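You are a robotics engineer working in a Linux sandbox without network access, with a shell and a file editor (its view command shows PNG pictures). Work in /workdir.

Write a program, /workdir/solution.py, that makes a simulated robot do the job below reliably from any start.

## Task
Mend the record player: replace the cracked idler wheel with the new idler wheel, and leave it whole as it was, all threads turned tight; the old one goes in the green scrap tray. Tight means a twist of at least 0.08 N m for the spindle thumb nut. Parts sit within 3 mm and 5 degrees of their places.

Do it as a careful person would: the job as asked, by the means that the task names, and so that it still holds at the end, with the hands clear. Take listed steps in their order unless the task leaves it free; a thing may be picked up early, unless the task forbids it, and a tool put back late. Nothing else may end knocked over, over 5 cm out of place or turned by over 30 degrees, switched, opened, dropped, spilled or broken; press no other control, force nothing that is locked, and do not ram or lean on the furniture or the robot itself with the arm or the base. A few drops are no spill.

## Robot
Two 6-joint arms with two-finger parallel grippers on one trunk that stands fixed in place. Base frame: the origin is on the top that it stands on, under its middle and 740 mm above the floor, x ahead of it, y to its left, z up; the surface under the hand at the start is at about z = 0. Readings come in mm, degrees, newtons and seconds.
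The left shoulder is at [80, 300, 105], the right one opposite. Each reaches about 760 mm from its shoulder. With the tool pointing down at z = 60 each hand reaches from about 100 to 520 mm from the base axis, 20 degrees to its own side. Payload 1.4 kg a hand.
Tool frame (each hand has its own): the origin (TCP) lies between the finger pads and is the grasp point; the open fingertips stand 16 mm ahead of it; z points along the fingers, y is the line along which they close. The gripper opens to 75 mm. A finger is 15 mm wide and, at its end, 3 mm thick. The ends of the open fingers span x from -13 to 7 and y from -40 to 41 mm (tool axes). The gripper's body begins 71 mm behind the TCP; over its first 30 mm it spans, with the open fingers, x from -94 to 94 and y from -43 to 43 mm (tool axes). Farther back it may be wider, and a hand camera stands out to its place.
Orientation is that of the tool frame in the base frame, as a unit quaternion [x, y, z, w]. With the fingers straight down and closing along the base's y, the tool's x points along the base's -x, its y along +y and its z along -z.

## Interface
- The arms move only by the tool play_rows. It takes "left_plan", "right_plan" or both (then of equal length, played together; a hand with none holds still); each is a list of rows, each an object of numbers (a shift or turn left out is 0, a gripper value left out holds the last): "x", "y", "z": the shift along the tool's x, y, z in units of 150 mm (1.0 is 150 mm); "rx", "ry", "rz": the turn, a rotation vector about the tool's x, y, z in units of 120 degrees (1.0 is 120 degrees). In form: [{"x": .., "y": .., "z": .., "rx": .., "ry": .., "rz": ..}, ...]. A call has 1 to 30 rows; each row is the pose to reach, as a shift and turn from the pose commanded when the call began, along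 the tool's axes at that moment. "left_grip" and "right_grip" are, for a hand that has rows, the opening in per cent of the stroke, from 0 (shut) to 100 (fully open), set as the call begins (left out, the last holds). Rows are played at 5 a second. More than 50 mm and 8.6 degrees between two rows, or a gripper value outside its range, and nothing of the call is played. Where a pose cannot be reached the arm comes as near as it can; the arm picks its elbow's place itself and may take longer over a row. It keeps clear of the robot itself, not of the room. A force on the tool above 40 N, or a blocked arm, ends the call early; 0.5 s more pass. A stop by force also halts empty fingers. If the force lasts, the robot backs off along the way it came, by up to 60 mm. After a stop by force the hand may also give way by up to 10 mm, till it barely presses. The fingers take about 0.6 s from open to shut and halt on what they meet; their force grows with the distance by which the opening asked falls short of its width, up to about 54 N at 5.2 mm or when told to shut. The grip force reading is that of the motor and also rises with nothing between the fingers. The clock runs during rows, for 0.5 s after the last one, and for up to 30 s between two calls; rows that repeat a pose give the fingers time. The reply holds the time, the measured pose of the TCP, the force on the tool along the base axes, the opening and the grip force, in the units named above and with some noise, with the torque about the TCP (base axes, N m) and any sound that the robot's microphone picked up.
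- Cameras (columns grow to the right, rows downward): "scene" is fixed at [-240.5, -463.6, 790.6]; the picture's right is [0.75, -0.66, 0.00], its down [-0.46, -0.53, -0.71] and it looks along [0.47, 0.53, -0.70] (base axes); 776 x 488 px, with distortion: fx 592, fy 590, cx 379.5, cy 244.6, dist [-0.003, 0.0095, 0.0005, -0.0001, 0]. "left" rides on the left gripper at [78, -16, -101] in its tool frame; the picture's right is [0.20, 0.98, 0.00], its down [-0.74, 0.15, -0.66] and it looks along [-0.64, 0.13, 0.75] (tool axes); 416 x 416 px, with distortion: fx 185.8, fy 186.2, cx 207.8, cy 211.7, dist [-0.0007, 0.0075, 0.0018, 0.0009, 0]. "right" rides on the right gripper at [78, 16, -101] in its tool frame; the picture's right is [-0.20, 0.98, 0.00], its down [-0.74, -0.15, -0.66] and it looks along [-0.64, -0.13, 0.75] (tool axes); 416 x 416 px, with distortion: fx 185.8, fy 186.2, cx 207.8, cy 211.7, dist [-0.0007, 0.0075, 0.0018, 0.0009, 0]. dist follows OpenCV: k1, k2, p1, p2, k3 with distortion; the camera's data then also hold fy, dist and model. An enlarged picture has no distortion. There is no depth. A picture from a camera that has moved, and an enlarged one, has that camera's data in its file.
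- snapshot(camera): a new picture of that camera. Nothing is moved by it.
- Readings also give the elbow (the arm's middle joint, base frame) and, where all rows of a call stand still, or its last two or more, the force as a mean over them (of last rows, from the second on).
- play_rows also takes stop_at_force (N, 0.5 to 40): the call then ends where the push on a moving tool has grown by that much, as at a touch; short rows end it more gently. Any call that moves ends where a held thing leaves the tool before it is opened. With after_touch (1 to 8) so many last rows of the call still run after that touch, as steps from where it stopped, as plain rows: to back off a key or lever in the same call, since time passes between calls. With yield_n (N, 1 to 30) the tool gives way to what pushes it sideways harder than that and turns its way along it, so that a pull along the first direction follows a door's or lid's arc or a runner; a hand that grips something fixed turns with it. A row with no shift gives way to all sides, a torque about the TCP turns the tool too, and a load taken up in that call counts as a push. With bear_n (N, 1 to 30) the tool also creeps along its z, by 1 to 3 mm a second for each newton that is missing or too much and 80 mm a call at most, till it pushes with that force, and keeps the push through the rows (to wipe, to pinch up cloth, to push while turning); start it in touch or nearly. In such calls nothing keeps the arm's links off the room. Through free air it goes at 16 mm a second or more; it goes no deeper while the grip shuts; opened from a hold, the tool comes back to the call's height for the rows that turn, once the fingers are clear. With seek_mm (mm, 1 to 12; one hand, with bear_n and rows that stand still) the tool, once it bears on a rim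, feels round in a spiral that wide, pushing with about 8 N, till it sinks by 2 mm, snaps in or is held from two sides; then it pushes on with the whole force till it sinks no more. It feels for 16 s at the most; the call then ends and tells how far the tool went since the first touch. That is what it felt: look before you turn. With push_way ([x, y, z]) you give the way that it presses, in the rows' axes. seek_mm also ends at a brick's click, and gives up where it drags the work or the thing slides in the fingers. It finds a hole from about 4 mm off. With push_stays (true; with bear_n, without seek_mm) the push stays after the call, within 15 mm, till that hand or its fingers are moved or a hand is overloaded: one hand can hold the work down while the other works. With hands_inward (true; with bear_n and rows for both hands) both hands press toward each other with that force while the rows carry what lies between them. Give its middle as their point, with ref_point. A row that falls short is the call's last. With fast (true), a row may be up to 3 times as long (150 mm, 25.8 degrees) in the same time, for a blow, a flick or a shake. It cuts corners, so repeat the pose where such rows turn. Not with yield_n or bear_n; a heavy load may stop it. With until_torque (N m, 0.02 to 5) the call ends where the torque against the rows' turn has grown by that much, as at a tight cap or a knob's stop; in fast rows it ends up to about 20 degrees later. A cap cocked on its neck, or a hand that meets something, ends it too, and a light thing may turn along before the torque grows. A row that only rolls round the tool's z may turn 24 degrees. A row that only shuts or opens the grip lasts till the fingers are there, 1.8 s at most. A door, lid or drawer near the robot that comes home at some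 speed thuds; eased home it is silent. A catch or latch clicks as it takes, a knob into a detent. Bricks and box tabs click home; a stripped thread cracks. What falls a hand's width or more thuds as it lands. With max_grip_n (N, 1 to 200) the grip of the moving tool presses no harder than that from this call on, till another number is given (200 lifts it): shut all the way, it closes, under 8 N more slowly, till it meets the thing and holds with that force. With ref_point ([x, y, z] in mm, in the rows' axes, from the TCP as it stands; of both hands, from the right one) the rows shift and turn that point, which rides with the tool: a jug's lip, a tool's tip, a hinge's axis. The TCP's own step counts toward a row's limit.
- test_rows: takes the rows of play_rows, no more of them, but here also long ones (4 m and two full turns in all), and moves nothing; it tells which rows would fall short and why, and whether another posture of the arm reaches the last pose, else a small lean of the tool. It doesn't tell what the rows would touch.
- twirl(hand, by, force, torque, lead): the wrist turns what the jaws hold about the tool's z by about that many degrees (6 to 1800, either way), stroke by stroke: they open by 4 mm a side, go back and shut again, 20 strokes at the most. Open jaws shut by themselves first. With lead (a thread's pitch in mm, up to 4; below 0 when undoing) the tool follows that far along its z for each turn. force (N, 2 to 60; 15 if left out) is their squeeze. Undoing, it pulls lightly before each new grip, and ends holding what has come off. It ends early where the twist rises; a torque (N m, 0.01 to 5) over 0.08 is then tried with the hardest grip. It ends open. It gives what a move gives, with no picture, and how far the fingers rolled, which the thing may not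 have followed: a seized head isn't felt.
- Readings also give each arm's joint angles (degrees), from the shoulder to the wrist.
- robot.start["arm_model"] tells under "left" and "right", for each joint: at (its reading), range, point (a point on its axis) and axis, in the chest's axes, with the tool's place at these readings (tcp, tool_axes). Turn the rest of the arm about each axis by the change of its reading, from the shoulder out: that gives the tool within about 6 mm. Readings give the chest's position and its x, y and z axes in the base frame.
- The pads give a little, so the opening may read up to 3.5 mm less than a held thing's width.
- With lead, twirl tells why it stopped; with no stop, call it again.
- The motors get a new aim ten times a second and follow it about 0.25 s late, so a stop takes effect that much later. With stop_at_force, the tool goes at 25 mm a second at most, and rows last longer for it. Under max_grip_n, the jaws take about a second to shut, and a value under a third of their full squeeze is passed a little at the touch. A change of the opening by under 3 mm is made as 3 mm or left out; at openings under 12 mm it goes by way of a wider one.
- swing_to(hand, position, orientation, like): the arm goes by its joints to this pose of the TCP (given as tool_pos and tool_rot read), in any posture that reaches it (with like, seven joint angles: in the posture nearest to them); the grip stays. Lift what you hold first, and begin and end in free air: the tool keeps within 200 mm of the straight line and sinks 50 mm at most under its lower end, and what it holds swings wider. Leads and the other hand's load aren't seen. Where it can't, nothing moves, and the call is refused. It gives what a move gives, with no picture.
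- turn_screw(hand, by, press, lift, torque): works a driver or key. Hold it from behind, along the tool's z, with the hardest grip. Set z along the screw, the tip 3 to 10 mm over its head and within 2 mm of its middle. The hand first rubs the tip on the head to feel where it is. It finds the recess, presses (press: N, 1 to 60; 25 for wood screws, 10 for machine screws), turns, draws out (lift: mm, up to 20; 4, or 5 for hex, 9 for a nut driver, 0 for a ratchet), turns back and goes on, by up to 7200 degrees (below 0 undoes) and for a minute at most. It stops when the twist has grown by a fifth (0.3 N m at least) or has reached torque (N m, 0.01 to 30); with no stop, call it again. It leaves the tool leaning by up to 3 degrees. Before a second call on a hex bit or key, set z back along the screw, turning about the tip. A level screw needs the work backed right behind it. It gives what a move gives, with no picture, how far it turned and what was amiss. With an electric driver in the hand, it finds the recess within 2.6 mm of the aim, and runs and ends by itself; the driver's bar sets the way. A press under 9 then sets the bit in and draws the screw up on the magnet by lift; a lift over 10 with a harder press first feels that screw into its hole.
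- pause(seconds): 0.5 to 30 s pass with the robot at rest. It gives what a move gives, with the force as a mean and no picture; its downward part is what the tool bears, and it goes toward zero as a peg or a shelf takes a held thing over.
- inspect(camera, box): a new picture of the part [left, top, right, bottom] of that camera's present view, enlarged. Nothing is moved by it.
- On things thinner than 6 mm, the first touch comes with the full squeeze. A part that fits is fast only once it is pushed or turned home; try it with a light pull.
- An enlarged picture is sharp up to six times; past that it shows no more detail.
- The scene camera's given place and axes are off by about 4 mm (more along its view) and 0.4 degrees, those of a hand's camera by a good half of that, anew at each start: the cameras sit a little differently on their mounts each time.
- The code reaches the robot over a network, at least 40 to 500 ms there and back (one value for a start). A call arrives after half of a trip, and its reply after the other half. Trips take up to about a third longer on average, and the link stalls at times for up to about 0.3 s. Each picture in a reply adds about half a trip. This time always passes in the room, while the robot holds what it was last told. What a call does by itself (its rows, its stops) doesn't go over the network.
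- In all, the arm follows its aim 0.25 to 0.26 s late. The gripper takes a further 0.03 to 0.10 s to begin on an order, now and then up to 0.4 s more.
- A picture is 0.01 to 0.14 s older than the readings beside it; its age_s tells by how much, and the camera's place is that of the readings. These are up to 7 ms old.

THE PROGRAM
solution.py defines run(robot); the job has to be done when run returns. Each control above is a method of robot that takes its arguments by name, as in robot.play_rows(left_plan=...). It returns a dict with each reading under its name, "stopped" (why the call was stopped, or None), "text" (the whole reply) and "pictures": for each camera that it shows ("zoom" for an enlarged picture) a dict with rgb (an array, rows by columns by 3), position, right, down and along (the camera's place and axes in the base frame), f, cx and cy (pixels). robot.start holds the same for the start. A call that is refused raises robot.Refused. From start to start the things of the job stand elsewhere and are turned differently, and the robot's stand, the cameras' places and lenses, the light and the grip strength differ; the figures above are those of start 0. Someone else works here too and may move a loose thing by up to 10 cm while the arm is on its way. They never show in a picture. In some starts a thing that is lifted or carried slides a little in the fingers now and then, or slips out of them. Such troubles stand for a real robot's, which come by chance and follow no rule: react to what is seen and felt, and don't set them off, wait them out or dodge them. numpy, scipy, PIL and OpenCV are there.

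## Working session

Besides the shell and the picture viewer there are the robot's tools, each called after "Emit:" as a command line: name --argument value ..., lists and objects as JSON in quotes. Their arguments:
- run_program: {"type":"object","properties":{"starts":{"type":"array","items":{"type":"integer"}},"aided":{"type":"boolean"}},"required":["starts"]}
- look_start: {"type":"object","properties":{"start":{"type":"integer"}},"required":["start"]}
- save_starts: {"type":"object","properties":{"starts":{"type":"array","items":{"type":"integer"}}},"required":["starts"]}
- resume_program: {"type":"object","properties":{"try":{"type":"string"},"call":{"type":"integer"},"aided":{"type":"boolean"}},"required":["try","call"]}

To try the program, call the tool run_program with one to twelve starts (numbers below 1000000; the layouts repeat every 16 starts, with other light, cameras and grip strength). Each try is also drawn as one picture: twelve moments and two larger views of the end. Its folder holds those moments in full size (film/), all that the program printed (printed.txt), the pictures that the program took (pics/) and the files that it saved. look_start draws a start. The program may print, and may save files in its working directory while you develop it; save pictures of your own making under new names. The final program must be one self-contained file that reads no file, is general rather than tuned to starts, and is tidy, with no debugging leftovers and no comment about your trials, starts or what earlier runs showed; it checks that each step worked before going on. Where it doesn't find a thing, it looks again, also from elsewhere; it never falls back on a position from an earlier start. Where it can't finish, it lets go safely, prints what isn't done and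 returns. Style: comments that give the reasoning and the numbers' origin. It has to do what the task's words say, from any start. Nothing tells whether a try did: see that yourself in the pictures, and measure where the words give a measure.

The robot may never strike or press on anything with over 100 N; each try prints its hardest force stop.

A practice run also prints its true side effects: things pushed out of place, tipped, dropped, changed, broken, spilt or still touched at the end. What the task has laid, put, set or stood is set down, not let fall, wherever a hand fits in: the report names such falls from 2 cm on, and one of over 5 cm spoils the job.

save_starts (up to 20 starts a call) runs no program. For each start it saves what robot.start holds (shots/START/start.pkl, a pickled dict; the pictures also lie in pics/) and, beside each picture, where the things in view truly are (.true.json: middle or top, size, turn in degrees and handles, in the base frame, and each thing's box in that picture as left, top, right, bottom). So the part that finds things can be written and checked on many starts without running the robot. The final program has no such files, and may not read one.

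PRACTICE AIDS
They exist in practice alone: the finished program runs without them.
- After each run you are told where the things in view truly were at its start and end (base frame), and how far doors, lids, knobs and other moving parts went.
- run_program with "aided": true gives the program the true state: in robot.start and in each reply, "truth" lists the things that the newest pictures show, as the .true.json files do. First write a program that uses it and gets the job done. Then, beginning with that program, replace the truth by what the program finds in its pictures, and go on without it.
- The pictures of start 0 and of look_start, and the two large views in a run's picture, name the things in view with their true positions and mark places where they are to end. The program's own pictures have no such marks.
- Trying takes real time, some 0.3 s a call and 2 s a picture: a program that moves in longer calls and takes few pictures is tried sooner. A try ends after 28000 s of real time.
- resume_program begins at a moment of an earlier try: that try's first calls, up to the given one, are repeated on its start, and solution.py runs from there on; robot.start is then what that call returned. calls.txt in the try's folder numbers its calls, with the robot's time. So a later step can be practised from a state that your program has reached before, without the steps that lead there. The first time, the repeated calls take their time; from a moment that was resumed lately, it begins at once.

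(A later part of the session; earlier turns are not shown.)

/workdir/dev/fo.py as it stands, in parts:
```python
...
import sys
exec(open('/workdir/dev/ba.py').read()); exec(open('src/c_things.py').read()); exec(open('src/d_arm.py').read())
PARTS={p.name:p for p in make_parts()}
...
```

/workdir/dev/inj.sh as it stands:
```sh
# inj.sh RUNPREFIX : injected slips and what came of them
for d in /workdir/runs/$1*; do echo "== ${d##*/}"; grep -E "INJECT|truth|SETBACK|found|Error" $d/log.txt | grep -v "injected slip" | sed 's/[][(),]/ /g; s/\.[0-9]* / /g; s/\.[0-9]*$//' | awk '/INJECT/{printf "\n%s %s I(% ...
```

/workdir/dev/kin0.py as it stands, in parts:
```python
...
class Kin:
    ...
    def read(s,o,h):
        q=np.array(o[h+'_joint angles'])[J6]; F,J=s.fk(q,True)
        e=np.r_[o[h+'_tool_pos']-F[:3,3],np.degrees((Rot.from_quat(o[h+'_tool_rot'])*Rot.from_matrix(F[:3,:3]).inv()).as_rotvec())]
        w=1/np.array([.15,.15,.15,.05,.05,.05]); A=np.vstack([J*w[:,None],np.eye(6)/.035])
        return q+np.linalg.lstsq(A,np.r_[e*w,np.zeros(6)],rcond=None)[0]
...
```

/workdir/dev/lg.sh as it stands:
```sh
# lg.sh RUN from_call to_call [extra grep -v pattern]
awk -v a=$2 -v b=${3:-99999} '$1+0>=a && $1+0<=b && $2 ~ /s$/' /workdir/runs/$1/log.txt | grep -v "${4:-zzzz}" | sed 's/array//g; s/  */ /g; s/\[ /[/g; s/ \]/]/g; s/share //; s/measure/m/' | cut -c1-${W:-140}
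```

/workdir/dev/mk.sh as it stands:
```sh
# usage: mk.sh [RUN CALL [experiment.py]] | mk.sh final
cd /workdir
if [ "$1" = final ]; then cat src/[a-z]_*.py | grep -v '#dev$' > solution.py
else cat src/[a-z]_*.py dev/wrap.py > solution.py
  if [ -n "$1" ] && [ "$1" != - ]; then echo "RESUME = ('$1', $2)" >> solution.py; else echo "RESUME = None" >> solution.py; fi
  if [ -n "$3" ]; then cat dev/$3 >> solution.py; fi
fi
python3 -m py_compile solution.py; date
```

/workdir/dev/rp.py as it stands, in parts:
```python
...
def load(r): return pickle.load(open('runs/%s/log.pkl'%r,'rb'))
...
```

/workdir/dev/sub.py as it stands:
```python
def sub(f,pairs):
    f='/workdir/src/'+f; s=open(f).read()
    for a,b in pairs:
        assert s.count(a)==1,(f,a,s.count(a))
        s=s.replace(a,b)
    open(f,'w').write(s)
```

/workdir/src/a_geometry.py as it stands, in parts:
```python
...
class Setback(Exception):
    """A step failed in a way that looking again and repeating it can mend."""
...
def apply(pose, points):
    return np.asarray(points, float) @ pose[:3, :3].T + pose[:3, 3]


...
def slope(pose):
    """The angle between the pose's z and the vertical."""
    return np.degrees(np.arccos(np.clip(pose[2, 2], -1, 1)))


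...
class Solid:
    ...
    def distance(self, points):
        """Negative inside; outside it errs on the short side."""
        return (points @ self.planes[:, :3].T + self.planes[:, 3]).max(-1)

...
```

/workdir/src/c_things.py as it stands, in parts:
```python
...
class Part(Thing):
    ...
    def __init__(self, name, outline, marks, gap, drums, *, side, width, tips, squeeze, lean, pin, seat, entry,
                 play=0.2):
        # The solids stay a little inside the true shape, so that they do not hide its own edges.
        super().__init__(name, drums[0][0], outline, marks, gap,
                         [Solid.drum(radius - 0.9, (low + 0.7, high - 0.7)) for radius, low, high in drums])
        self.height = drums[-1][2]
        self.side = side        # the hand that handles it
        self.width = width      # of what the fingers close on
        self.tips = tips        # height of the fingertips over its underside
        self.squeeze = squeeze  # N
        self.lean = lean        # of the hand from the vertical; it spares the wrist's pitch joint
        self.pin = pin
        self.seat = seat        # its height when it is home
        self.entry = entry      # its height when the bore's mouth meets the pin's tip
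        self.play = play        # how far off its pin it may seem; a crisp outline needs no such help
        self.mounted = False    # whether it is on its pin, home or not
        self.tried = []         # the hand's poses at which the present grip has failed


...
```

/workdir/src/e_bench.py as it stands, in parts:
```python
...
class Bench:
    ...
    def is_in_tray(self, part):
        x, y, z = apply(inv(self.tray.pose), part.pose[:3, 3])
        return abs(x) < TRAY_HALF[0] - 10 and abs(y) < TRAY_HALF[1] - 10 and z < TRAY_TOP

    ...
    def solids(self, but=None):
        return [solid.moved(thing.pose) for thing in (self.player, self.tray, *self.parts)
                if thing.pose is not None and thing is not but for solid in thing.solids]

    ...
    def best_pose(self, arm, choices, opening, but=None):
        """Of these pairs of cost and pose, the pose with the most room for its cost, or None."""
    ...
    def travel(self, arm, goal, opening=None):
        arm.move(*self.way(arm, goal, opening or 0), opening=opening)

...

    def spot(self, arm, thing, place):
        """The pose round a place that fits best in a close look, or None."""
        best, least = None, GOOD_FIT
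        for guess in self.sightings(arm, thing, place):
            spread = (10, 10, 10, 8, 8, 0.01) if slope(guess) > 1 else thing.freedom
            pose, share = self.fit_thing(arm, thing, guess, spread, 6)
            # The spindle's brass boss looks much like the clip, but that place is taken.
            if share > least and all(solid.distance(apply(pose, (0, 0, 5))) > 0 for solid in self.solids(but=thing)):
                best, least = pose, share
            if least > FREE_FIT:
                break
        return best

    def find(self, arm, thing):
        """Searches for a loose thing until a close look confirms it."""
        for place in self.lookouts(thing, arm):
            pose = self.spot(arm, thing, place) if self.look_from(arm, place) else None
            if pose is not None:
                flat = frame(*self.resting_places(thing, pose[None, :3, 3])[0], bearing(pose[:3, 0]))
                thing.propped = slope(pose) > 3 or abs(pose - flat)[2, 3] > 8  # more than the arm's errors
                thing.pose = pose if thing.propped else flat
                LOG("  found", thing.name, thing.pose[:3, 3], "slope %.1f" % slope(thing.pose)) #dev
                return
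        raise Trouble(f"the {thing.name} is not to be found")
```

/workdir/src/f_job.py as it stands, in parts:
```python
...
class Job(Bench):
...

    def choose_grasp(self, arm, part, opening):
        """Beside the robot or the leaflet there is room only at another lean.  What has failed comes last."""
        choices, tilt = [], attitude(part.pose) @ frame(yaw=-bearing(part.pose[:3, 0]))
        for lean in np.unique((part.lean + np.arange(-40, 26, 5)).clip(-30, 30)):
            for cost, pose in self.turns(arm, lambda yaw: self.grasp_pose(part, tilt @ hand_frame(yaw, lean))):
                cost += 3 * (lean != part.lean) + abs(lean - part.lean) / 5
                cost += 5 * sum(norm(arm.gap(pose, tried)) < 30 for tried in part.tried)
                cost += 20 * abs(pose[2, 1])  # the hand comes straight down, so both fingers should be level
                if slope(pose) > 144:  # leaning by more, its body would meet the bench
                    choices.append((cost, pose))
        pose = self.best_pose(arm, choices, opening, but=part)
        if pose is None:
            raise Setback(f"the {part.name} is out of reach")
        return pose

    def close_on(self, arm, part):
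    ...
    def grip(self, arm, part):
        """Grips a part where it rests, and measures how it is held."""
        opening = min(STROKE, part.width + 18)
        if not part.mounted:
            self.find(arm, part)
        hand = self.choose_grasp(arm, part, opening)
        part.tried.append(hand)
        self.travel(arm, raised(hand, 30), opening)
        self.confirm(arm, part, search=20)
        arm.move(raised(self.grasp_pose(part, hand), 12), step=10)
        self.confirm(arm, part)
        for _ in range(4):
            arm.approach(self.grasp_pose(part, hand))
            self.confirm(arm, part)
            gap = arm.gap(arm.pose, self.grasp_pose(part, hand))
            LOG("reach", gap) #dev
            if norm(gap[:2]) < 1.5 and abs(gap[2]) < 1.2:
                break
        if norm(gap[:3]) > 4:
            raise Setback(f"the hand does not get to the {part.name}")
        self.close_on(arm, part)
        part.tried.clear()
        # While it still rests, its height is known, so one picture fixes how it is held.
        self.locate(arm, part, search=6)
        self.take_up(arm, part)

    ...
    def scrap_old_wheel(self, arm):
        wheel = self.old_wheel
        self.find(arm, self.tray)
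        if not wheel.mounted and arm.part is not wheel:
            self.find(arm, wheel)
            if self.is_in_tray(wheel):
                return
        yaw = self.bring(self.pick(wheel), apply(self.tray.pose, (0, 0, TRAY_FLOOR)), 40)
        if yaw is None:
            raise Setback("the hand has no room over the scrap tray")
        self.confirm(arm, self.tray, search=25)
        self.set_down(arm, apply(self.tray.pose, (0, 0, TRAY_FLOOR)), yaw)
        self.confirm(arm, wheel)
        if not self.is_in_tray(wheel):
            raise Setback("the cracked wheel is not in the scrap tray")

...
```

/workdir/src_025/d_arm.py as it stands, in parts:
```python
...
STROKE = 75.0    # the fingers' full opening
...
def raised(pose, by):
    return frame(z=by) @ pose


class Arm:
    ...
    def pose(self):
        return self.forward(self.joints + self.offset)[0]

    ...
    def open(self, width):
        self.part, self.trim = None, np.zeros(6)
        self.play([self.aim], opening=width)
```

```bash
cd /workdir && sh dev/inj.sh 028 | cut -c1-220; grep -n "tray" runs/028_start71/log.txt | head -40 | cut -c1-200
```

```text
== 028_start64

178 cracked I(243,14,116) T(247,23,63/0) F(247,-187,0/0)
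215 cracked I(246,-188,78) T(258,-178,9/0) F(245,-186,0/0) !276 the new wheel is not where it was F(178,-216,0/0)
343 idler I(229,109,91) T(231,119,63/0) F(229,111,57/0)
430 thumb I(339,214,135) T(331,228,6/0) F(333,216,0/0)
451 thumb I(338,215,127) T(331,227,6/0) F(333,216,0/0)
The record player is mended.
== 028_start65

101 thumb I(307,211,120) T(326,204,6/0) F(309,211,0/0)
167 idler I(154,81,98) T(168,77,63/0) F(155,81,57/0)
222 cracked I(220,-12,120) T(228,-19,63/0) F(256,-168,0/0)
256 cracked I(236,-35,118) T(242,-44,105/0) F(257,-168,0/0)
327 new I(108,-159,35) T(113,-161,5/0) F(110,-160,0/0)
350 new I(125,-114,92) T(130,-118,5/0) F(124,-116,0/0)
419 idler I(182,42,93) T(192,38,75/11) F(178,41,69/0) !471 the idler clip is not home F(232,337,0/0)
545 thumb I(309,206,140) T(322,200,6/0) F(306,207,0/0)
566 thumb I(211,95,140) T(224,90,108/0) F(212,97,102/0)
The record player is mended.
== 028_start66

104 thumb I(307,195,135) T(306,199,70/90)
Stopped, since the thumb nut is not to be found.  Not done: take the t
== 028_start67
 !68 the arm's own body is in its way
160 idler I(161,103,92) T(167,131,63/180) F(162,128,57/0) !174 the idler clip is not where it was F(161,128,57/0)
255 new I(158,-102,116) T(164,-101,5/0) F(155,-105,0/0)
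277 new I(160,-100,101) T(165,-99,5/0) F(155,-104,0/0) !336 the idler clip is not where it was F(168,156,57/0)
360 idler I(167,119,93) T(172,126,63/180) F(164,121,57/0) !380 the idler clip is not where it was F(167,122,57/0) !398 the idler clip is not where it was F(166,122,57/0)
422 idler I(156,88,94) T(170,97,74/180) F(160,92,69/0) !446 the idler clip is not where it was F(163,93,69/0) !464 the idler clip is not where it was F(163,93,69/0)
The record player is mended.
== 028_start70

99 thumb I(339,232,83) T(353,235,6/0) F(337,232,0/0) !112 the thumb nut is not where it was F(373,279,0/0) !132 the thumb nut slipped out of the fingers F(351,251,0/0)
195 idler I(212,73,96) T(230,72,63/0) F(213,75,57/0)
221 idler I(208,89,78) T(224,88,63/0) F(207,91,57/0)
325 new I(148,-205,43) T(161,-206,5/0) F(147,-207,0/0)
347 new I(205,-82,116) T(233,-117,17/130) F(219,-109,17/48) !363 the new wheel is not where it was F(220,-111,18/46) !394 the new wheel is not where it was F(221,-111,18/46) !425 the new wheel is not where it was F(220,-
Stopped, since the new wheel is not where it was.  Not done: fit the n
== 028_start71

157 idler I(215,46,96) T(216,52,74/0) F(216,48,69/0)
191 idler I(215,50,97) T(252,45,63/180) F(252,41,57/0)
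252 cracked I(257,-181,89) T(258,-178,9/0)
Stopped, since the scrap tray is not to be found.  Not done: put the c
== 028_start73

112 thumb I(330,216,123) T(324,221,6/0) F(328,214,0/0)
180 idler I(177,90,96) T(173,96,63/0) F(177,92,57/0)
238 cracked I(262,-187,77) T(261,-180,9/0) F(261,-181,0/0)
282 new I(150,-192,27) T(148,-188,5/0) F(151,-196,0/0)
374 idler I(205,43,94) T(165,46,63/0) F(165,41,57/0)
407 idler I(182,38,93) T(177,44,63/0) F(181,40,57/0)
496 thumb I(250,111,143) T(249,120,94/0) F(253,113,88/0)
521 thumb I(248,103,141) T(318,153,6/0) F(323,148,0/0)
The record player is mended.
== 028_start78

102 thumb I(327,235,137) T(327,229,6/0) F(323,236,0/0)
173 idler I(195,74,96) T(162,105,63/0) F(161,106,57/0)
231 cracked I(275,-172,91) T(262,-178,9/0) F(280,-181,-30/0) !265 the scrap tray is not where it was F(272,-172,0/0)
371 idler I(200,70,92) T(203,61,76/90)
Stopped, since the idler clip is not to be found.  Not done: fit the i
181:226 278s   scene scrap tray [(array([ 260., -171.,    0.]), 0.76), (array([ 252., -184.,    0.]), 0.4), (array([ 238., -169.,    0.]), 0.39)]
183:229 284s   find scrap tray [ 260.5 -171.     0. ] [(array([ 265., -180.,    0.]), 0.74), (array([224., -16.,   0.]), 0.5), (array([ 263., -194.,    0.]), 0.49)]
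184:230 284s   measure scrap tray share 0.88 [-6.67  0.24  2.29 -0.   -0.01 -0.42]
185:230 284s   found scrap tray [ 258.33 -179.76    0.  ] slope 0.0
211:261 315s   find scrap tray [ 258.33 -179.76    0.  ] [(array([ 267., -175.,    0.]), 0.69), (array([ 254., -184.,    0.]), 0.51), (array([ 260., -124.,    0.]), 0.46)]
212:262 315s   measure scrap tray share 0.86 [-8.99 -3.34  2.06 -0.   -0.01 -0.78]
213:263 315s   measure scrap tray share 0.68 [ 2.62  5.68  1.7  -0.    0.   -0.81]
214:264 315s   measure scrap tray share 0.30 [-0.89  0.33 -2.52 -0.   -0.   -2.9 ]
215:265 315s   scene scrap tray [(array([ 260., -171.,    0.]), 0.73), (array([ 238., -169.,    0.]), 0.38), (array([ 244., -100.,    0.]), 0.34)]
217:268 321s   find scrap tray [ 260.5 -171.     0. ] [(array([ 265., -180.,    0.]), 0.7), (array([224., -14.,   0.]), 0.5), (array([ 263., -194.,    0.]), 0.45)]
218:269 321s   measure scrap tray share 0.95 [-6.58  0.73  2.39 -0.   -0.02 -0.46]
219:270 321s   measure scrap tray share 0.00 [ 0. -0. -0. -0.  0. -0.]
220:271 321s   measure scrap tray share 0.58 [  2.48   3.31 -24.15   0.     0.04  -0.4 ]
222:274 324s   find scrap tray [ 160 -170    0] [(array([ 264., -174.,    0.]), 0.65), (array([ 259., -120.,    0.]), 0.45), (array([ 250., -184.,    0.]), 0.43)]
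223:275 324s   measure scrap tray share 1.00 [-4.7  -5.6   2.74 -0.02 -0.03 -0.46]
224:276 324s   measure scrap tray share 0.09 [  4.31  -5.32  -0.02   0.     0.   -11.86]
226:279 328s   find scrap tray [ 260 -170    0] [(array([ 267., -174.,    0.]), 0.67), (array([ 264., -192.,    0.]), 0.51), (array([225., -14.,   0.]), 0.48)]
227:280 328s   measure scrap tray share 0.88 [-7.64 -5.8   2.18 -0.   -0.01 -0.93]
228:281 328s   measure scrap tray share 0.59 [  1.24   1.27 -23.8    0.     0.04  -0.9 ]
229:282 328s   measure scrap tray share 0.00 [ 0. -0.  0. -0.  0.  0.]
231:285 332s   find scrap tray [  90 -120    0] [(array([241., -16.,   0.]), 0.43), (array([ 245., -181.,    0.]), 0.39), (array([248., -26.,   0.]), 0.36)]
233:288 335s   find scrap tray [210 -30   0] [(array([ 264., -176.,    0.]), 0.45), (array([224., -30.,   0.]), 0.44), (array([ 256., -132.,    0.]), 0.37)]
234:289 335s   measure scrap tray share 0.98 [-5.91 -0.76  5.17 -0.   -0.01 -0.55]
236:292 338s   find scrap tray [220  60   0] [(array([184., 105.,   0.]), 0.35), (array([180., 125.,   0.]), 0.32), (array([175., 148.,   0.]), 0.3)]
238:295 341s   find scrap tray [ 330 -100    0] [(array([ 267., -176.,    0.]), 0.38), (array([ 259., -121.,    0.]), 0.33), (array([ 276., -114.,    0.]), 0.33)]
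240:298 345s   find scrap tray [ 270 -290    0] [(array([ 266., -173.,    0.]), 0.72), (array([ 263., -191.,    0.]), 0.46), (array([ 266., -132.,    0.]), 0.4)]
241:299 345s   measure scrap tray share 0.99 [-5.71 -6.14  3.11 -0.04 -0.03 -0.99]
242:300 345s   measure scrap tray share 0.32 [ 2.19 -0.24  0.02  0.   -0.   -1.  ]
```

```bash
cd /workdir && W=170 sh dev/lg.sh 028_start78 225 300 | head -50; cat runs/028_start64/printed.txt; ls runs/028_start64
```

```text
225 269s m cracked wheel 1.00 [0.02 -0.02 -0. -0.01 0. 0.]
225 269s reach [0.56 0.6 -0.11 0.03 -0.02 -0.13]
226 271s shut cracked wheel 38.8
227 271s player right 0.91 0.90 [0.06 -0.29 -0.18 0.05 0.06 -0.01]
228 271s m cracked wheel 0.90 [-0.03 0. -0.01 -0. 0. 0.]
228 271s hold [2.34 -2.22 18.35]
229 273s lifted 29.5 of 28.5
230 273s turn -30 slope 10 room 11.5 10
231 278s INJECT cracked wheel [275.58 -172.77 91.73]
232 279s !! play_rows ['heard: thud']
234 281s !! snapshot ['taken']
234 281s truth [([262.0, -178.0, 9.0], 0)]
234 281s SETBACK injected slip
238 285s turn 0 slope 0 room 12.0 10
240 287s find scrap tray [275.38 -172.82 0.] [(([277., -167., 0.]), 0.7), (([275., -182., 0.]), 0.51), (([266., -110., 0.]), 0.42)]
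241 287s m scrap tray 0.98 [-6.25 -3.96 1.86 -0.01 -0.04 2.33]
242 287s m scrap tray 0.64 [5.34 0.62 -30.27 -0. 0.05 2.39]
242 287s found scrap tray [280.72 -181.2 -30.27] slope 0.1
243 287s turn 0 slope 0 room 12.0 10
245 290s find cracked wheel [276.15 -173.65 4.] [(([272., -174., 4.]), 0.92), (([307., -20., 58.]), 0.24), (([214., -64., 0.]), 0.23)]
246 290s m cracked wheel 1.00 [-0.22 -0.4 -0.41 -0.25 0.42 -0.]
246 290s found cracked wheel [272.18 -174.05 4.] slope 0.0
247 290s turn 0 slope 0 room 12.0 10
249 292s find cracked wheel [272.18 -174.05 4.] [(([272., -174., 4.]), 0.94), (([214., -65., 0.]), 0.26), (([297., -26., 58.]), 0.24)]
250 292s m cracked wheel 1.00 [-0.24 -0.54 -0.3 -0.31 0.42 0.]
250 292s found cracked wheel [271.95 -174.59 4.] slope 0.0
251 292s turn 0 slope 10 room 12.0 10
253 296s m cracked wheel 1.00 [3.1 3.33 -0.46 -0.62 1.1 -0.]
255 298s m cracked wheel 1.00 [-0.2 0.23 1.02 -0.36 0.42 0.]
257 299s m cracked wheel 1.00 [-0.1 -0.03 0.24 -0.12 0.13 -0.]
257 299s reach [0.67 0.22 1.3 0.06 -0.07 -0.08]
259 301s m cracked wheel 1.00 [-0.24 -0.02 -0.14 -0.1 0.09 0.]
259 301s reach [-0.6 -0.53 -0.49 0.08 -0.02 -0.12]
260 303s shut cracked wheel 38.6
261 303s m cracked wheel 1.00 [0.24 -0.03 -0.04 -0.02 -0. 0.]
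261 303s hold [-1.29 -0.57 19.3]
262 305s lifted 15.0 of 15.0
263 305s turn 60 slope 10 room 11.0 10
265 308s m scrap tray 0.54 [-4.91 25.48 0.07 0.01 0.02 -0.4]
265 308s SETBACK the scrap tray is not where it was
268 311s lifted 15.6 of 15.0
270 312s turn 0 slope 0 room 12.0 10
272 316s find scrap tray [280.72 -181.2 -30.27] [(([281., -172., 0.]), 0.76), (([267., -177., 0.]), 0.55), (([281., -186., 0.]), 0.43)]
273 316s m scrap tray 0.88 [-8.36 -0.27 0.47 -0.01 -0. 2.61]
273 316s found scrap tray [272.36 -172.47 0.] slope 0.0
274 316s turn -20 slope 10 room 11.7 10
276 320s m scrap tray 0.83 [-0.94 3.04 0.75 -0.01 0.02 0.29]
277 320s m cracked wheel 1.00 [-0.01 0.02 -0.01 -0.02 0.03 0.]
277 320s hold [-1.29 -0.6 19.31] slope 0.5
279 323s press 6.5 behind 6.6 load z 4.0 None [-0.3, 0.2, 9.9]
The record player is mended.
calls.txt
film
film.png
log.pkl
log.txt
pics
printed.txt
solution.py
```

```bash
cd /workdir && W=170 sh dev/lg.sh 028_start67 464 520 "player\|turn" | head -60; python3 - <<'E'
import pickle
d=pickle.load(open('/workdir/runs/028_start67/log.pkl','rb'))
for i,(n,k,o) in enumerate(d['calls']):
    if 485<i<520 and o.get('truth'):
        for t in o['truth']:
            if 'clip' in t['name']: print(i,n,t)
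E
```

```text
464 531s m idler clip 0.58 [-0.18 -0.13 0.02 0. 0. -0.]
464 531s SETBACK the idler clip is not where it was
471 538s find idler clip [162.25 93.17 69.] [(([166., 93., 69.]), 1.0), (([288., 234., 0.]), 0.96), (([174., 90., 58.]), 0.95)]
472 538s m idler clip 0.89 [-2.55 0.84 4.06 0.24 -0.05 0.]
472 538s found idler clip [163.92 93.89 69.] slope 0.0
476 544s m idler clip 0.67 [-1.26 0.37 0.01 -0. 0. -0.]
479 546s m idler clip 0.72 [-0.4 -0.02 0. 0. 0. -0.]
482 548s m idler clip 0.68 [0.26 -0.18 0.01 0. 0. -0.]
482 548s reach [0.11 -0.37 -0.1 0.18 -0.03 0.14]
483 550s shut idler clip 12.8
485 550s m idler clip 0.76 [-0.35 0.21 0.01 0. 0. -0.]
485 550s hold [0.24 -0.44 19.66]
486 552s lifted 14.9 of 15.0
490 556s m idler clip 0.80 [-0.21 0.2 0.31 0.05 0.09 0.]
490 556s hold [0.38 -0.23 19.35] slope 0.8
493 558s m idler clip 0.79 [-0.09 0.17 0.26 0.03 0.08 0.]
493 558s hold [0.52 -0.13 19.09] slope 0.3
493 558s align [0.76 0.52 -0.69 -0.15 0.25 0.27]
496 560s m idler clip 0.77 [-0.02 0.14 0.23 0.04 0.04 0.]
496 560s hold [0.64 -0.09 18.86] slope 0.1
496 560s align [0.04 -0.82 1.19 -0.11 -0.05 0.12]
499 562s m idler clip 0.80 [-0.08 0.08 0.17 0.04 0.03 -0.]
499 562s hold [0.69 -0. 18.69] slope 0.1
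499 562s align [-0.23 0.21 -0.31 -0.03 -0.06 -0.14]
502 565s m idler clip 0.81 [-0.06 0.16 0.24 0.05 0.03 -0.]
502 565s hold [0.82 0.08 18.46] slope 0.5
502 565s entered 6.3 [-0.12 0.26 0.47 -0.03]
503 568s press 24.0 behind 24.0 load z 71.5 None [1.3, -1.9, 22.7]
504 571s press 34.0 behind 31.6 load z 69.1 None [1.4, -2.0, 29.3]
505 573s press 36.4 behind 32.7 load z 67.8 None [0.3, -1.9, 29.6]
510 577s m idler clip 0.75 [-0.03 -0.02 0.16 -0. -0.01 -0.]
510 577s seated 1.1 
510 577s === CHECKPOINT 8
513 582s find platter [227. 334.77 0.] [(([224., 339., 0.]), 1.0), (([231., 331., 0.]), 0.54), (([237., 251., 0.]), 0.4)]
514 582s m platter 0.94 [-2.96 -0.42 -2.76 1.76 1.84 0.]
514 582s found platter [220.54 338.84 -0.] slope 0.0
519 586s m platter 0.96 [1.37 -1.43 -3.05 1.96 1.69 0.]
486 play_rows {'name': 'idler clip', 'centre': [169.0, 98.0, 88.0], 'size': [14.0, 14.0, 10.0], 'yaw': 126.0, 'tilt': 179, 'foot_top_z': [83.0, 94.0]}
487 test_rows {'name': 'idler clip', 'centre': [169.0, 98.0, 89.0], 'size': [14.0, 14.0, 10.0], 'yaw': 126.0, 'tilt': 179, 'foot_top_z': [84.0, 94.0]}
488 play_rows {'name': 'idler clip', 'centre': [163.0, 88.0, 97.0], 'size': [14.0, 14.0, 10.0], 'yaw': 23.0, 'tilt': 180, 'foot_top_z': [92.0, 102.0]}
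489 inspect {'name': 'idler clip', 'centre': [163.0, 88.0, 97.0], 'size': [14.0, 14.0, 10.0], 'yaw': 23.0, 'tilt': 180, 'foot_top_z': [92.0, 102.0]}
490 inspect {'name': 'idler clip', 'centre': [163.0, 88.0, 97.0], 'size': [14.0, 14.0, 10.0], 'yaw': 23.0, 'tilt': 180, 'foot_top_z': [92.0, 102.0]}
491 play_rows {'name': 'idler clip', 'centre': [162.0, 87.0, 89.0], 'size': [14.0, 14.0, 10.0], 'yaw': 22.0, 'tilt': 180, 'foot_top_z': [84.0, 94.0]}
492 inspect {'name': 'idler clip', 'centre': [162.0, 86.0, 89.0], 'size': [14.0, 14.0, 10.0], 'yaw': 22.0, 'tilt': 180, 'foot_top_z': [84.0, 94.0]}
493 inspect {'name': 'idler clip', 'centre': [162.0, 86.0, 89.0], 'size': [14.0, 14.0, 10.0], 'yaw': 22.0, 'tilt': 180, 'foot_top_z': [84.0, 94.0]}
494 play_rows {'name': 'idler clip', 'centre': [163.0, 88.0, 87.0], 'size': [14.0, 14.0, 10.0], 'yaw': 23.0, 'tilt': 179, 'foot_top_z': [82.0, 92.0]}
495 inspect {'name': 'idler clip', 'centre': [163.0, 88.0, 87.0], 'size': [14.0, 14.0, 10.0], 'yaw': 23.0, 'tilt': 179, 'foot_top_z': [82.0, 92.0]}
496 inspect {'name': 'idler clip', 'centre': [163.0, 88.0, 87.0], 'size': [14.0, 14.0, 10.0], 'yaw': 23.0, 'tilt': 179, 'foot_top_z': [82.0, 92.0]}
497 play_rows {'name': 'idler clip', 'centre': [163.0, 87.0, 88.0], 'size': [14.0, 14.0, 10.0], 'yaw': 23.0, 'tilt': 179, 'foot_top_z': [83.0, 93.0]}
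498 inspect {'name': 'idler clip', 'centre': [163.0, 87.0, 88.0], 'size': [14.0, 14.0, 10.0], 'yaw': 23.0, 'tilt': 179, 'foot_top_z': [83.0, 93.0]}
499 inspect {'name': 'idler clip', 'centre': [164.0, 87.0, 88.0], 'size': [14.0, 14.0, 10.0], 'yaw': 23.0, 'tilt': 179, 'foot_top_z': [83.0, 93.0]}
500 play_rows {'name': 'idler clip', 'centre': [164.0, 86.0, 77.0], 'size': [14.0, 14.0, 10.0], 'yaw': 23.0, 'tilt': 179, 'foot_top_z': [72.0, 82.0]}
501 inspect {'name': 'idler clip', 'centre': [164.0, 86.0, 77.0], 'size': [14.0, 14.0, 10.0], 'yaw': 23.0, 'tilt': 179, 'foot_top_z': [72.0, 82.0]}
502 inspect {'name': 'idler clip', 'centre': [164.0, 86.0, 77.0], 'size': [14.0, 14.0, 10.0], 'yaw': 23.0, 'tilt': 179, 'foot_top_z': [72.0, 82.0]}
503 play_rows {'name': 'idler clip', 'centre': [163.0, 86.0, 76.0], 'size': [14.0, 14.0, 10.0], 'yaw': 23.0, 'tilt': 179, 'foot_top_z': [71.0, 81.0]}
504 play_rows {'name': 'idler clip', 'centre': [163.0, 86.0, 76.0], 'size': [14.0, 14.0, 10.0], 'yaw': 23.0, 'tilt': 178, 'foot_top_z': [71.0, 81.0]}
505 play_rows {'name': 'idler clip', 'centre': [163.0, 86.0, 76.0], 'size': [14.0, 14.0, 10.0], 'yaw': 23.0, 'tilt': 178, 'foot_top_z': [71.0, 81.0]}
506 play_rows {'name': 'idler clip', 'centre': [163.0, 86.0, 76.0], 'size': [14.0, 14.0, 10.0], 'yaw': 23.0, 'tilt': 178, 'foot_top_z': [71.0, 81.0]}
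507 play_rows {'name': 'idler clip', 'centre': [163.0, 86.0, 76.0], 'size': [14.0, 14.0, 10.0], 'yaw': 25.0, 'tilt': 180, 'foot_top_z': [71.0, 81.0]}
508 play_rows {'name': 'idler clip', 'centre': [163.0, 86.0, 76.0], 'size': [14.0, 14.0, 10.0], 'yaw': 25.0, 'tilt': 180, 'foot_top_z': [71.0, 81.0]}
509 inspect {'name': 'idler clip', 'centre': [163.0, 86.0, 76.0], 'size': [14.0, 14.0, 10.0], 'yaw': 25.0, 'tilt': 180, 'foot_top_z': [71.0, 81.0]}
510 inspect {'name': 'idler clip', 'centre': [163.0, 86.0, 76.0], 'size': [14.0, 14.0, 10.0], 'yaw': 25.0, 'tilt': 180, 'foot_top_z': [71.0, 81.0]}
511 test_rows {'name': 'idler clip', 'centre': [163.0, 86.0, 76.0], 'size': [14.0, 14.0, 10.0], 'yaw': 25.0, 'tilt': 180, 'foot_top_z': [71.0, 81.0]}
512 play_rows {'name': 'idler clip', 'centre': [163.0, 86.0, 76.0], 'size': [14.0, 14.0, 10.0], 'yaw': 25.0, 'tilt': 180, 'foot_top_z': [71.0, 81.0]}
```

```bash
cd /workdir && cp -r src src_028 && grep -h "seated" runs/025_*/log.txt runs/026_*/log.txt | awk '{print $5}' | sort | uniq -c; grep -h "slipped" runs/019_*/log.txt runs/02[0-5]_*/log.txt | cut -c1-100; python3 - <<'E'
exec(open('/workdir/dev/sub.py').read())
sub('e_bench.py',[
("""            # The spindle's brass boss looks much like the clip, but that place is taken.
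            if share > least and all(solid.distance(apply(pose, (0, 0, 5))) > 0 for solid in self.solids(but=thing)):
                best, least = pose, share
""","""            if share > least and self.can_be_at(thing, pose):
                best, least = pose, share
"""),
("""    def spot(self, arm, thing, place):
""","""    def can_be_at(self, thing, pose):
        if thing is self.tray:  # its floor's edge looks like a rim that is farther off
            return abs(pose[2, 3]) < 12
        # The spindle's brass boss looks much like the clip, but that place is taken.
        return all(solid.distance(apply(pose, (0, 0, 5))) > 0 for solid in self.solids(but=thing))

    def spot(self, arm, thing, place):
"""),
("""                thing.propped = slope(pose) > 3 or abs(pose - flat)[2, 3] > 8  # more than the arm's errors
""","""                # The arm's errors stay under 3 degrees and 8 mm.
                thing.propped = thing is not self.tray and (slope(pose) > 3 or abs(pose - flat)[2, 3] > 8)
"""),
])
sub('f_job.py',[
("""    def choose_grasp(self, arm, part, opening):
""","""    def choose_grasp(self, arm, part):
"""),
("""        pose = self.best_pose(arm, choices, opening, but=part)
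        if pose is None:
            raise Setback(f"the {part.name} is out of reach")
        return pose
""","""        return self.best_pose(arm, choices, part.opening, but=part)
"""),
("""        opening = min(STROKE, part.width + 18)
        if not part.mounted:
            self.find(arm, part)
        hand = self.choose_grasp(arm, part, opening)
        part.tried.append(hand)
        self.travel(arm, raised(hand, 30), opening)
""","""        if not part.mounted:
            self.find(arm, part)
        hand = self.choose_grasp(arm, part)
        if hand is None:
            raise Setback(f"the {part.name} is out of reach")
        part.tried.append(hand)
        self.travel(arm, raised(hand, 30), part.opening)
"""),
("""            if self.is_in_tray(wheel):
                return
        yaw""","""            if self.is_in_tray(wheel) and self.choose_grasp(arm, wheel) is None:
                return  # it fell into a corner of the tray, where the fingers cannot lay it any better
        yaw"""),
])
sub('c_things.py',[
("""        self.tips = tips  ""","""        self.opening = width + 18
        self.tips = tips  """),
])
E
grep -n "opening" src/c_things.py
```

```text
     36 
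     11 snap
144 225s SETBACK the platter slipped out of the fingers
447 426s SETBACK the thumb nut slipped out of the fingers
124 235s SETBACK the platter slipped out of the fingers
113:        self.opening = width + 18
```

```bash
cd /workdir && cat dev/fo.py | head -50; W=130 sh dev/lg.sh 028_start66 104 125 "player\|turn" | head -20; W=130 sh dev/lg.sh 028_start78 371 392 "player\|turn" | head -20
```

```text
# overlay logged fits: fo.py cols RUN:call[,call..] ...
import sys
exec(open('/workdir/dev/ba.py').read()); exec(open('src/c_things.py').read()); exec(open('src/d_arm.py').read())
PARTS={p.name:p for p in make_parts()}
def pic(L,n): return Picture(L['calls'][n][2]['pictures']['zoom'])
def edges_of(f):
    eye=inv(f['T'])[:3,3]
    if f['tag'].startswith('player'):
        E=deck_outline(eye)
        for p,s in zip(PARTS.values(),f['state']):
            if s and p.name not in('thumb nut','idler clip'):
                pl=np.array([*p.pin,p.seat]); E+=[a+np.vstack([pl,np.zeros((3,3))]) for a in p.outline(eye-pl)]
        return np.vstack(E)
    if f['name']=='scrap tray': return np.vstack(tray_outline(eye))
    return np.vstack(PARTS[f['name']].outline(eye))
if __name__=='__main__':
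    ims=[]; cols=int(sys.argv[1])
    for a in sys.argv[2:]:
        r,cs=a.split(':'); L=load(r)
        for c in cs.split(','):
            fs=[f for f in L['fits'] if f['call']==int(c.rstrip('r'))]
            p=pic(L,int(c.rstrip('r'))) ; 
            if c.endswith('r') or not fs: im=cv2.resize(list(L['calls'][int(c.rstrip('r'))][2]['pictures'].values())[-1]['rgb'],None,fx=1.2,fy=1.2,interpolation=cv2.INTER_CUBIC)
            else:
                f=fs[-1]; im=overlay(p,f['T'],edges_of(f),[s.moved(f['mount']) for s in hand_solids(f['w'])])
            im=cv2.resize(im,(500,500),interpolation=cv2.INTER_AREA); cv2.putText(im,r[:3]+r[9:]+':'+c,(4,16),0,.5,(255,255,0)); ims.append(im)
    save(ims,cols)
104 178s INJECT thumb nut [307.39 195.51 135.67]
107 182s !! snapshot ['taken']
107 182s truth [([306.0, 199.0, 70.0], 90)]
107 182s SETBACK injected slip
113 189s find thumb nut [325.7 228. 0.] [(([483., 213., 0.]), 1.0), (([299., 201., 58.]), 1.0), (([332., 189., 0.]), 0.89)]
114 189s m thumb nut 0.38 [0.97 -0.54 -0.79 0.05 0.1 0.]
115 189s m thumb nut 0.32 [-0.51 -1.17 -0.38 0.02 -0.01 -0.]
116 189s m thumb nut 0.00 [0. 0. 0. 0. 0. 0.]
117 189s scene thumb nut [(([259., -394., 0.]), 0.91), (([184., -39., 0.]), 0.77), (([256., -375., 0.]), 0.65)]
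120 196s find thumb nut [259. -394.5 0.] [(([268., -408., 0.]), 0.85), (([271., -393., 0.]), 0.82), (([190., -422., 0.]), 0.74)]
121 196s m thumb nut 0.17 [-0.73 -2.13 -0.35 0.17 0.08 -0.]
122 196s m thumb nut 0.19 [-0.39 0.58 0.29 -0.06 -0.08 0.]
123 196s m thumb nut 0.15 [0.53 0.13 -0.2 0.05 0.01 0.]
371 405s INJECT idler clip [200.17 70.41 92.61]
374 407s !! snapshot ['taken']
374 407s truth [([203.0, 61.0, 76.0], 90)]
374 407s SETBACK injected slip
382 412s m idler clip 0.27 [0. 0. -0.46 0. 0. -0.]
383 412s m idler clip 0.33 [-0.02 -0. -3.51 0. -0.01 -0.]
384 412s m idler clip 0.18 [0. -0. 1.08 0. 0. -0.]
387 419s find idler clip [211.65 53.03 69.] [(([201., 61., 69.]), 1.0), (([214., 106., 58.]), 0.77), (([190., -56., 0.]), 0.37)]
388 419s m idler clip 0.22 [-0.2 -0.01 -0.31 -0.03 -0.01 -0.]
389 419s m idler clip 0.38 [2.97 -0.38 0.32 -0. 0.01 -0.]
390 419s scene idler clip [(([217., 100., 58.]), 0.95), (([228., -350., 0.]), 0.89), (([250., -382., 0.]), 0.89)]
```

```bash
cd /workdir && python3 dev/fo.py 3 028_start66:114r,115r 028_start78:388r 028_start67:472r,476r,485r && cp m.png m1.png
```

```text
(no output)
```

View /workdir/m1.png

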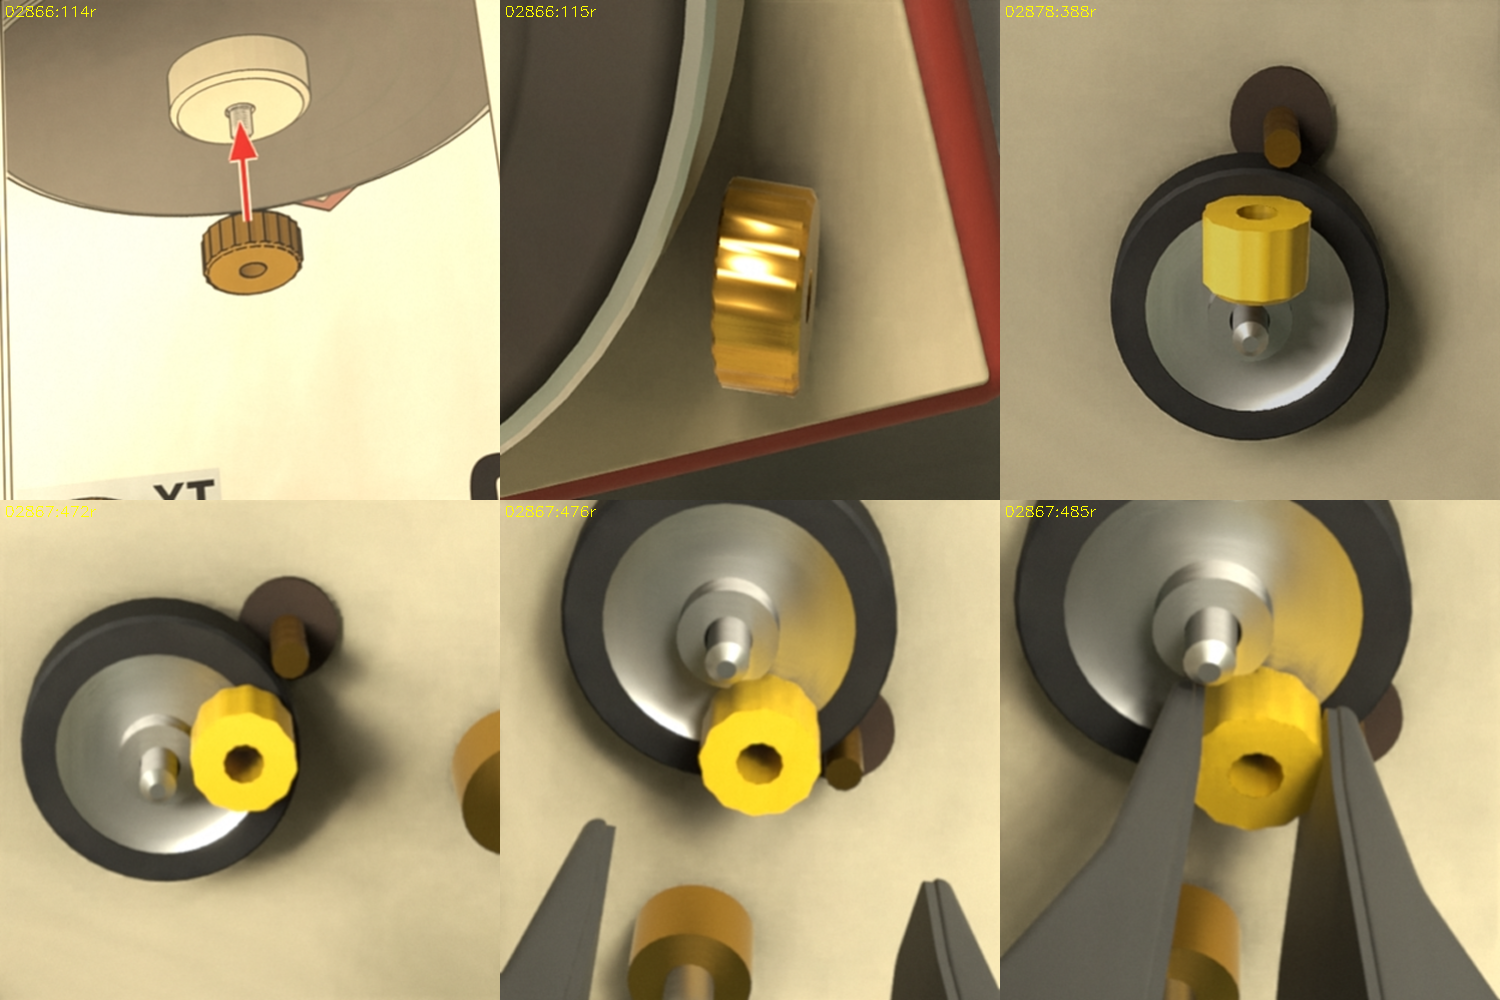

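```bash
cd /workdir && sh dev/mk.sh
```

```text
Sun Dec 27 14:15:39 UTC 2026
```

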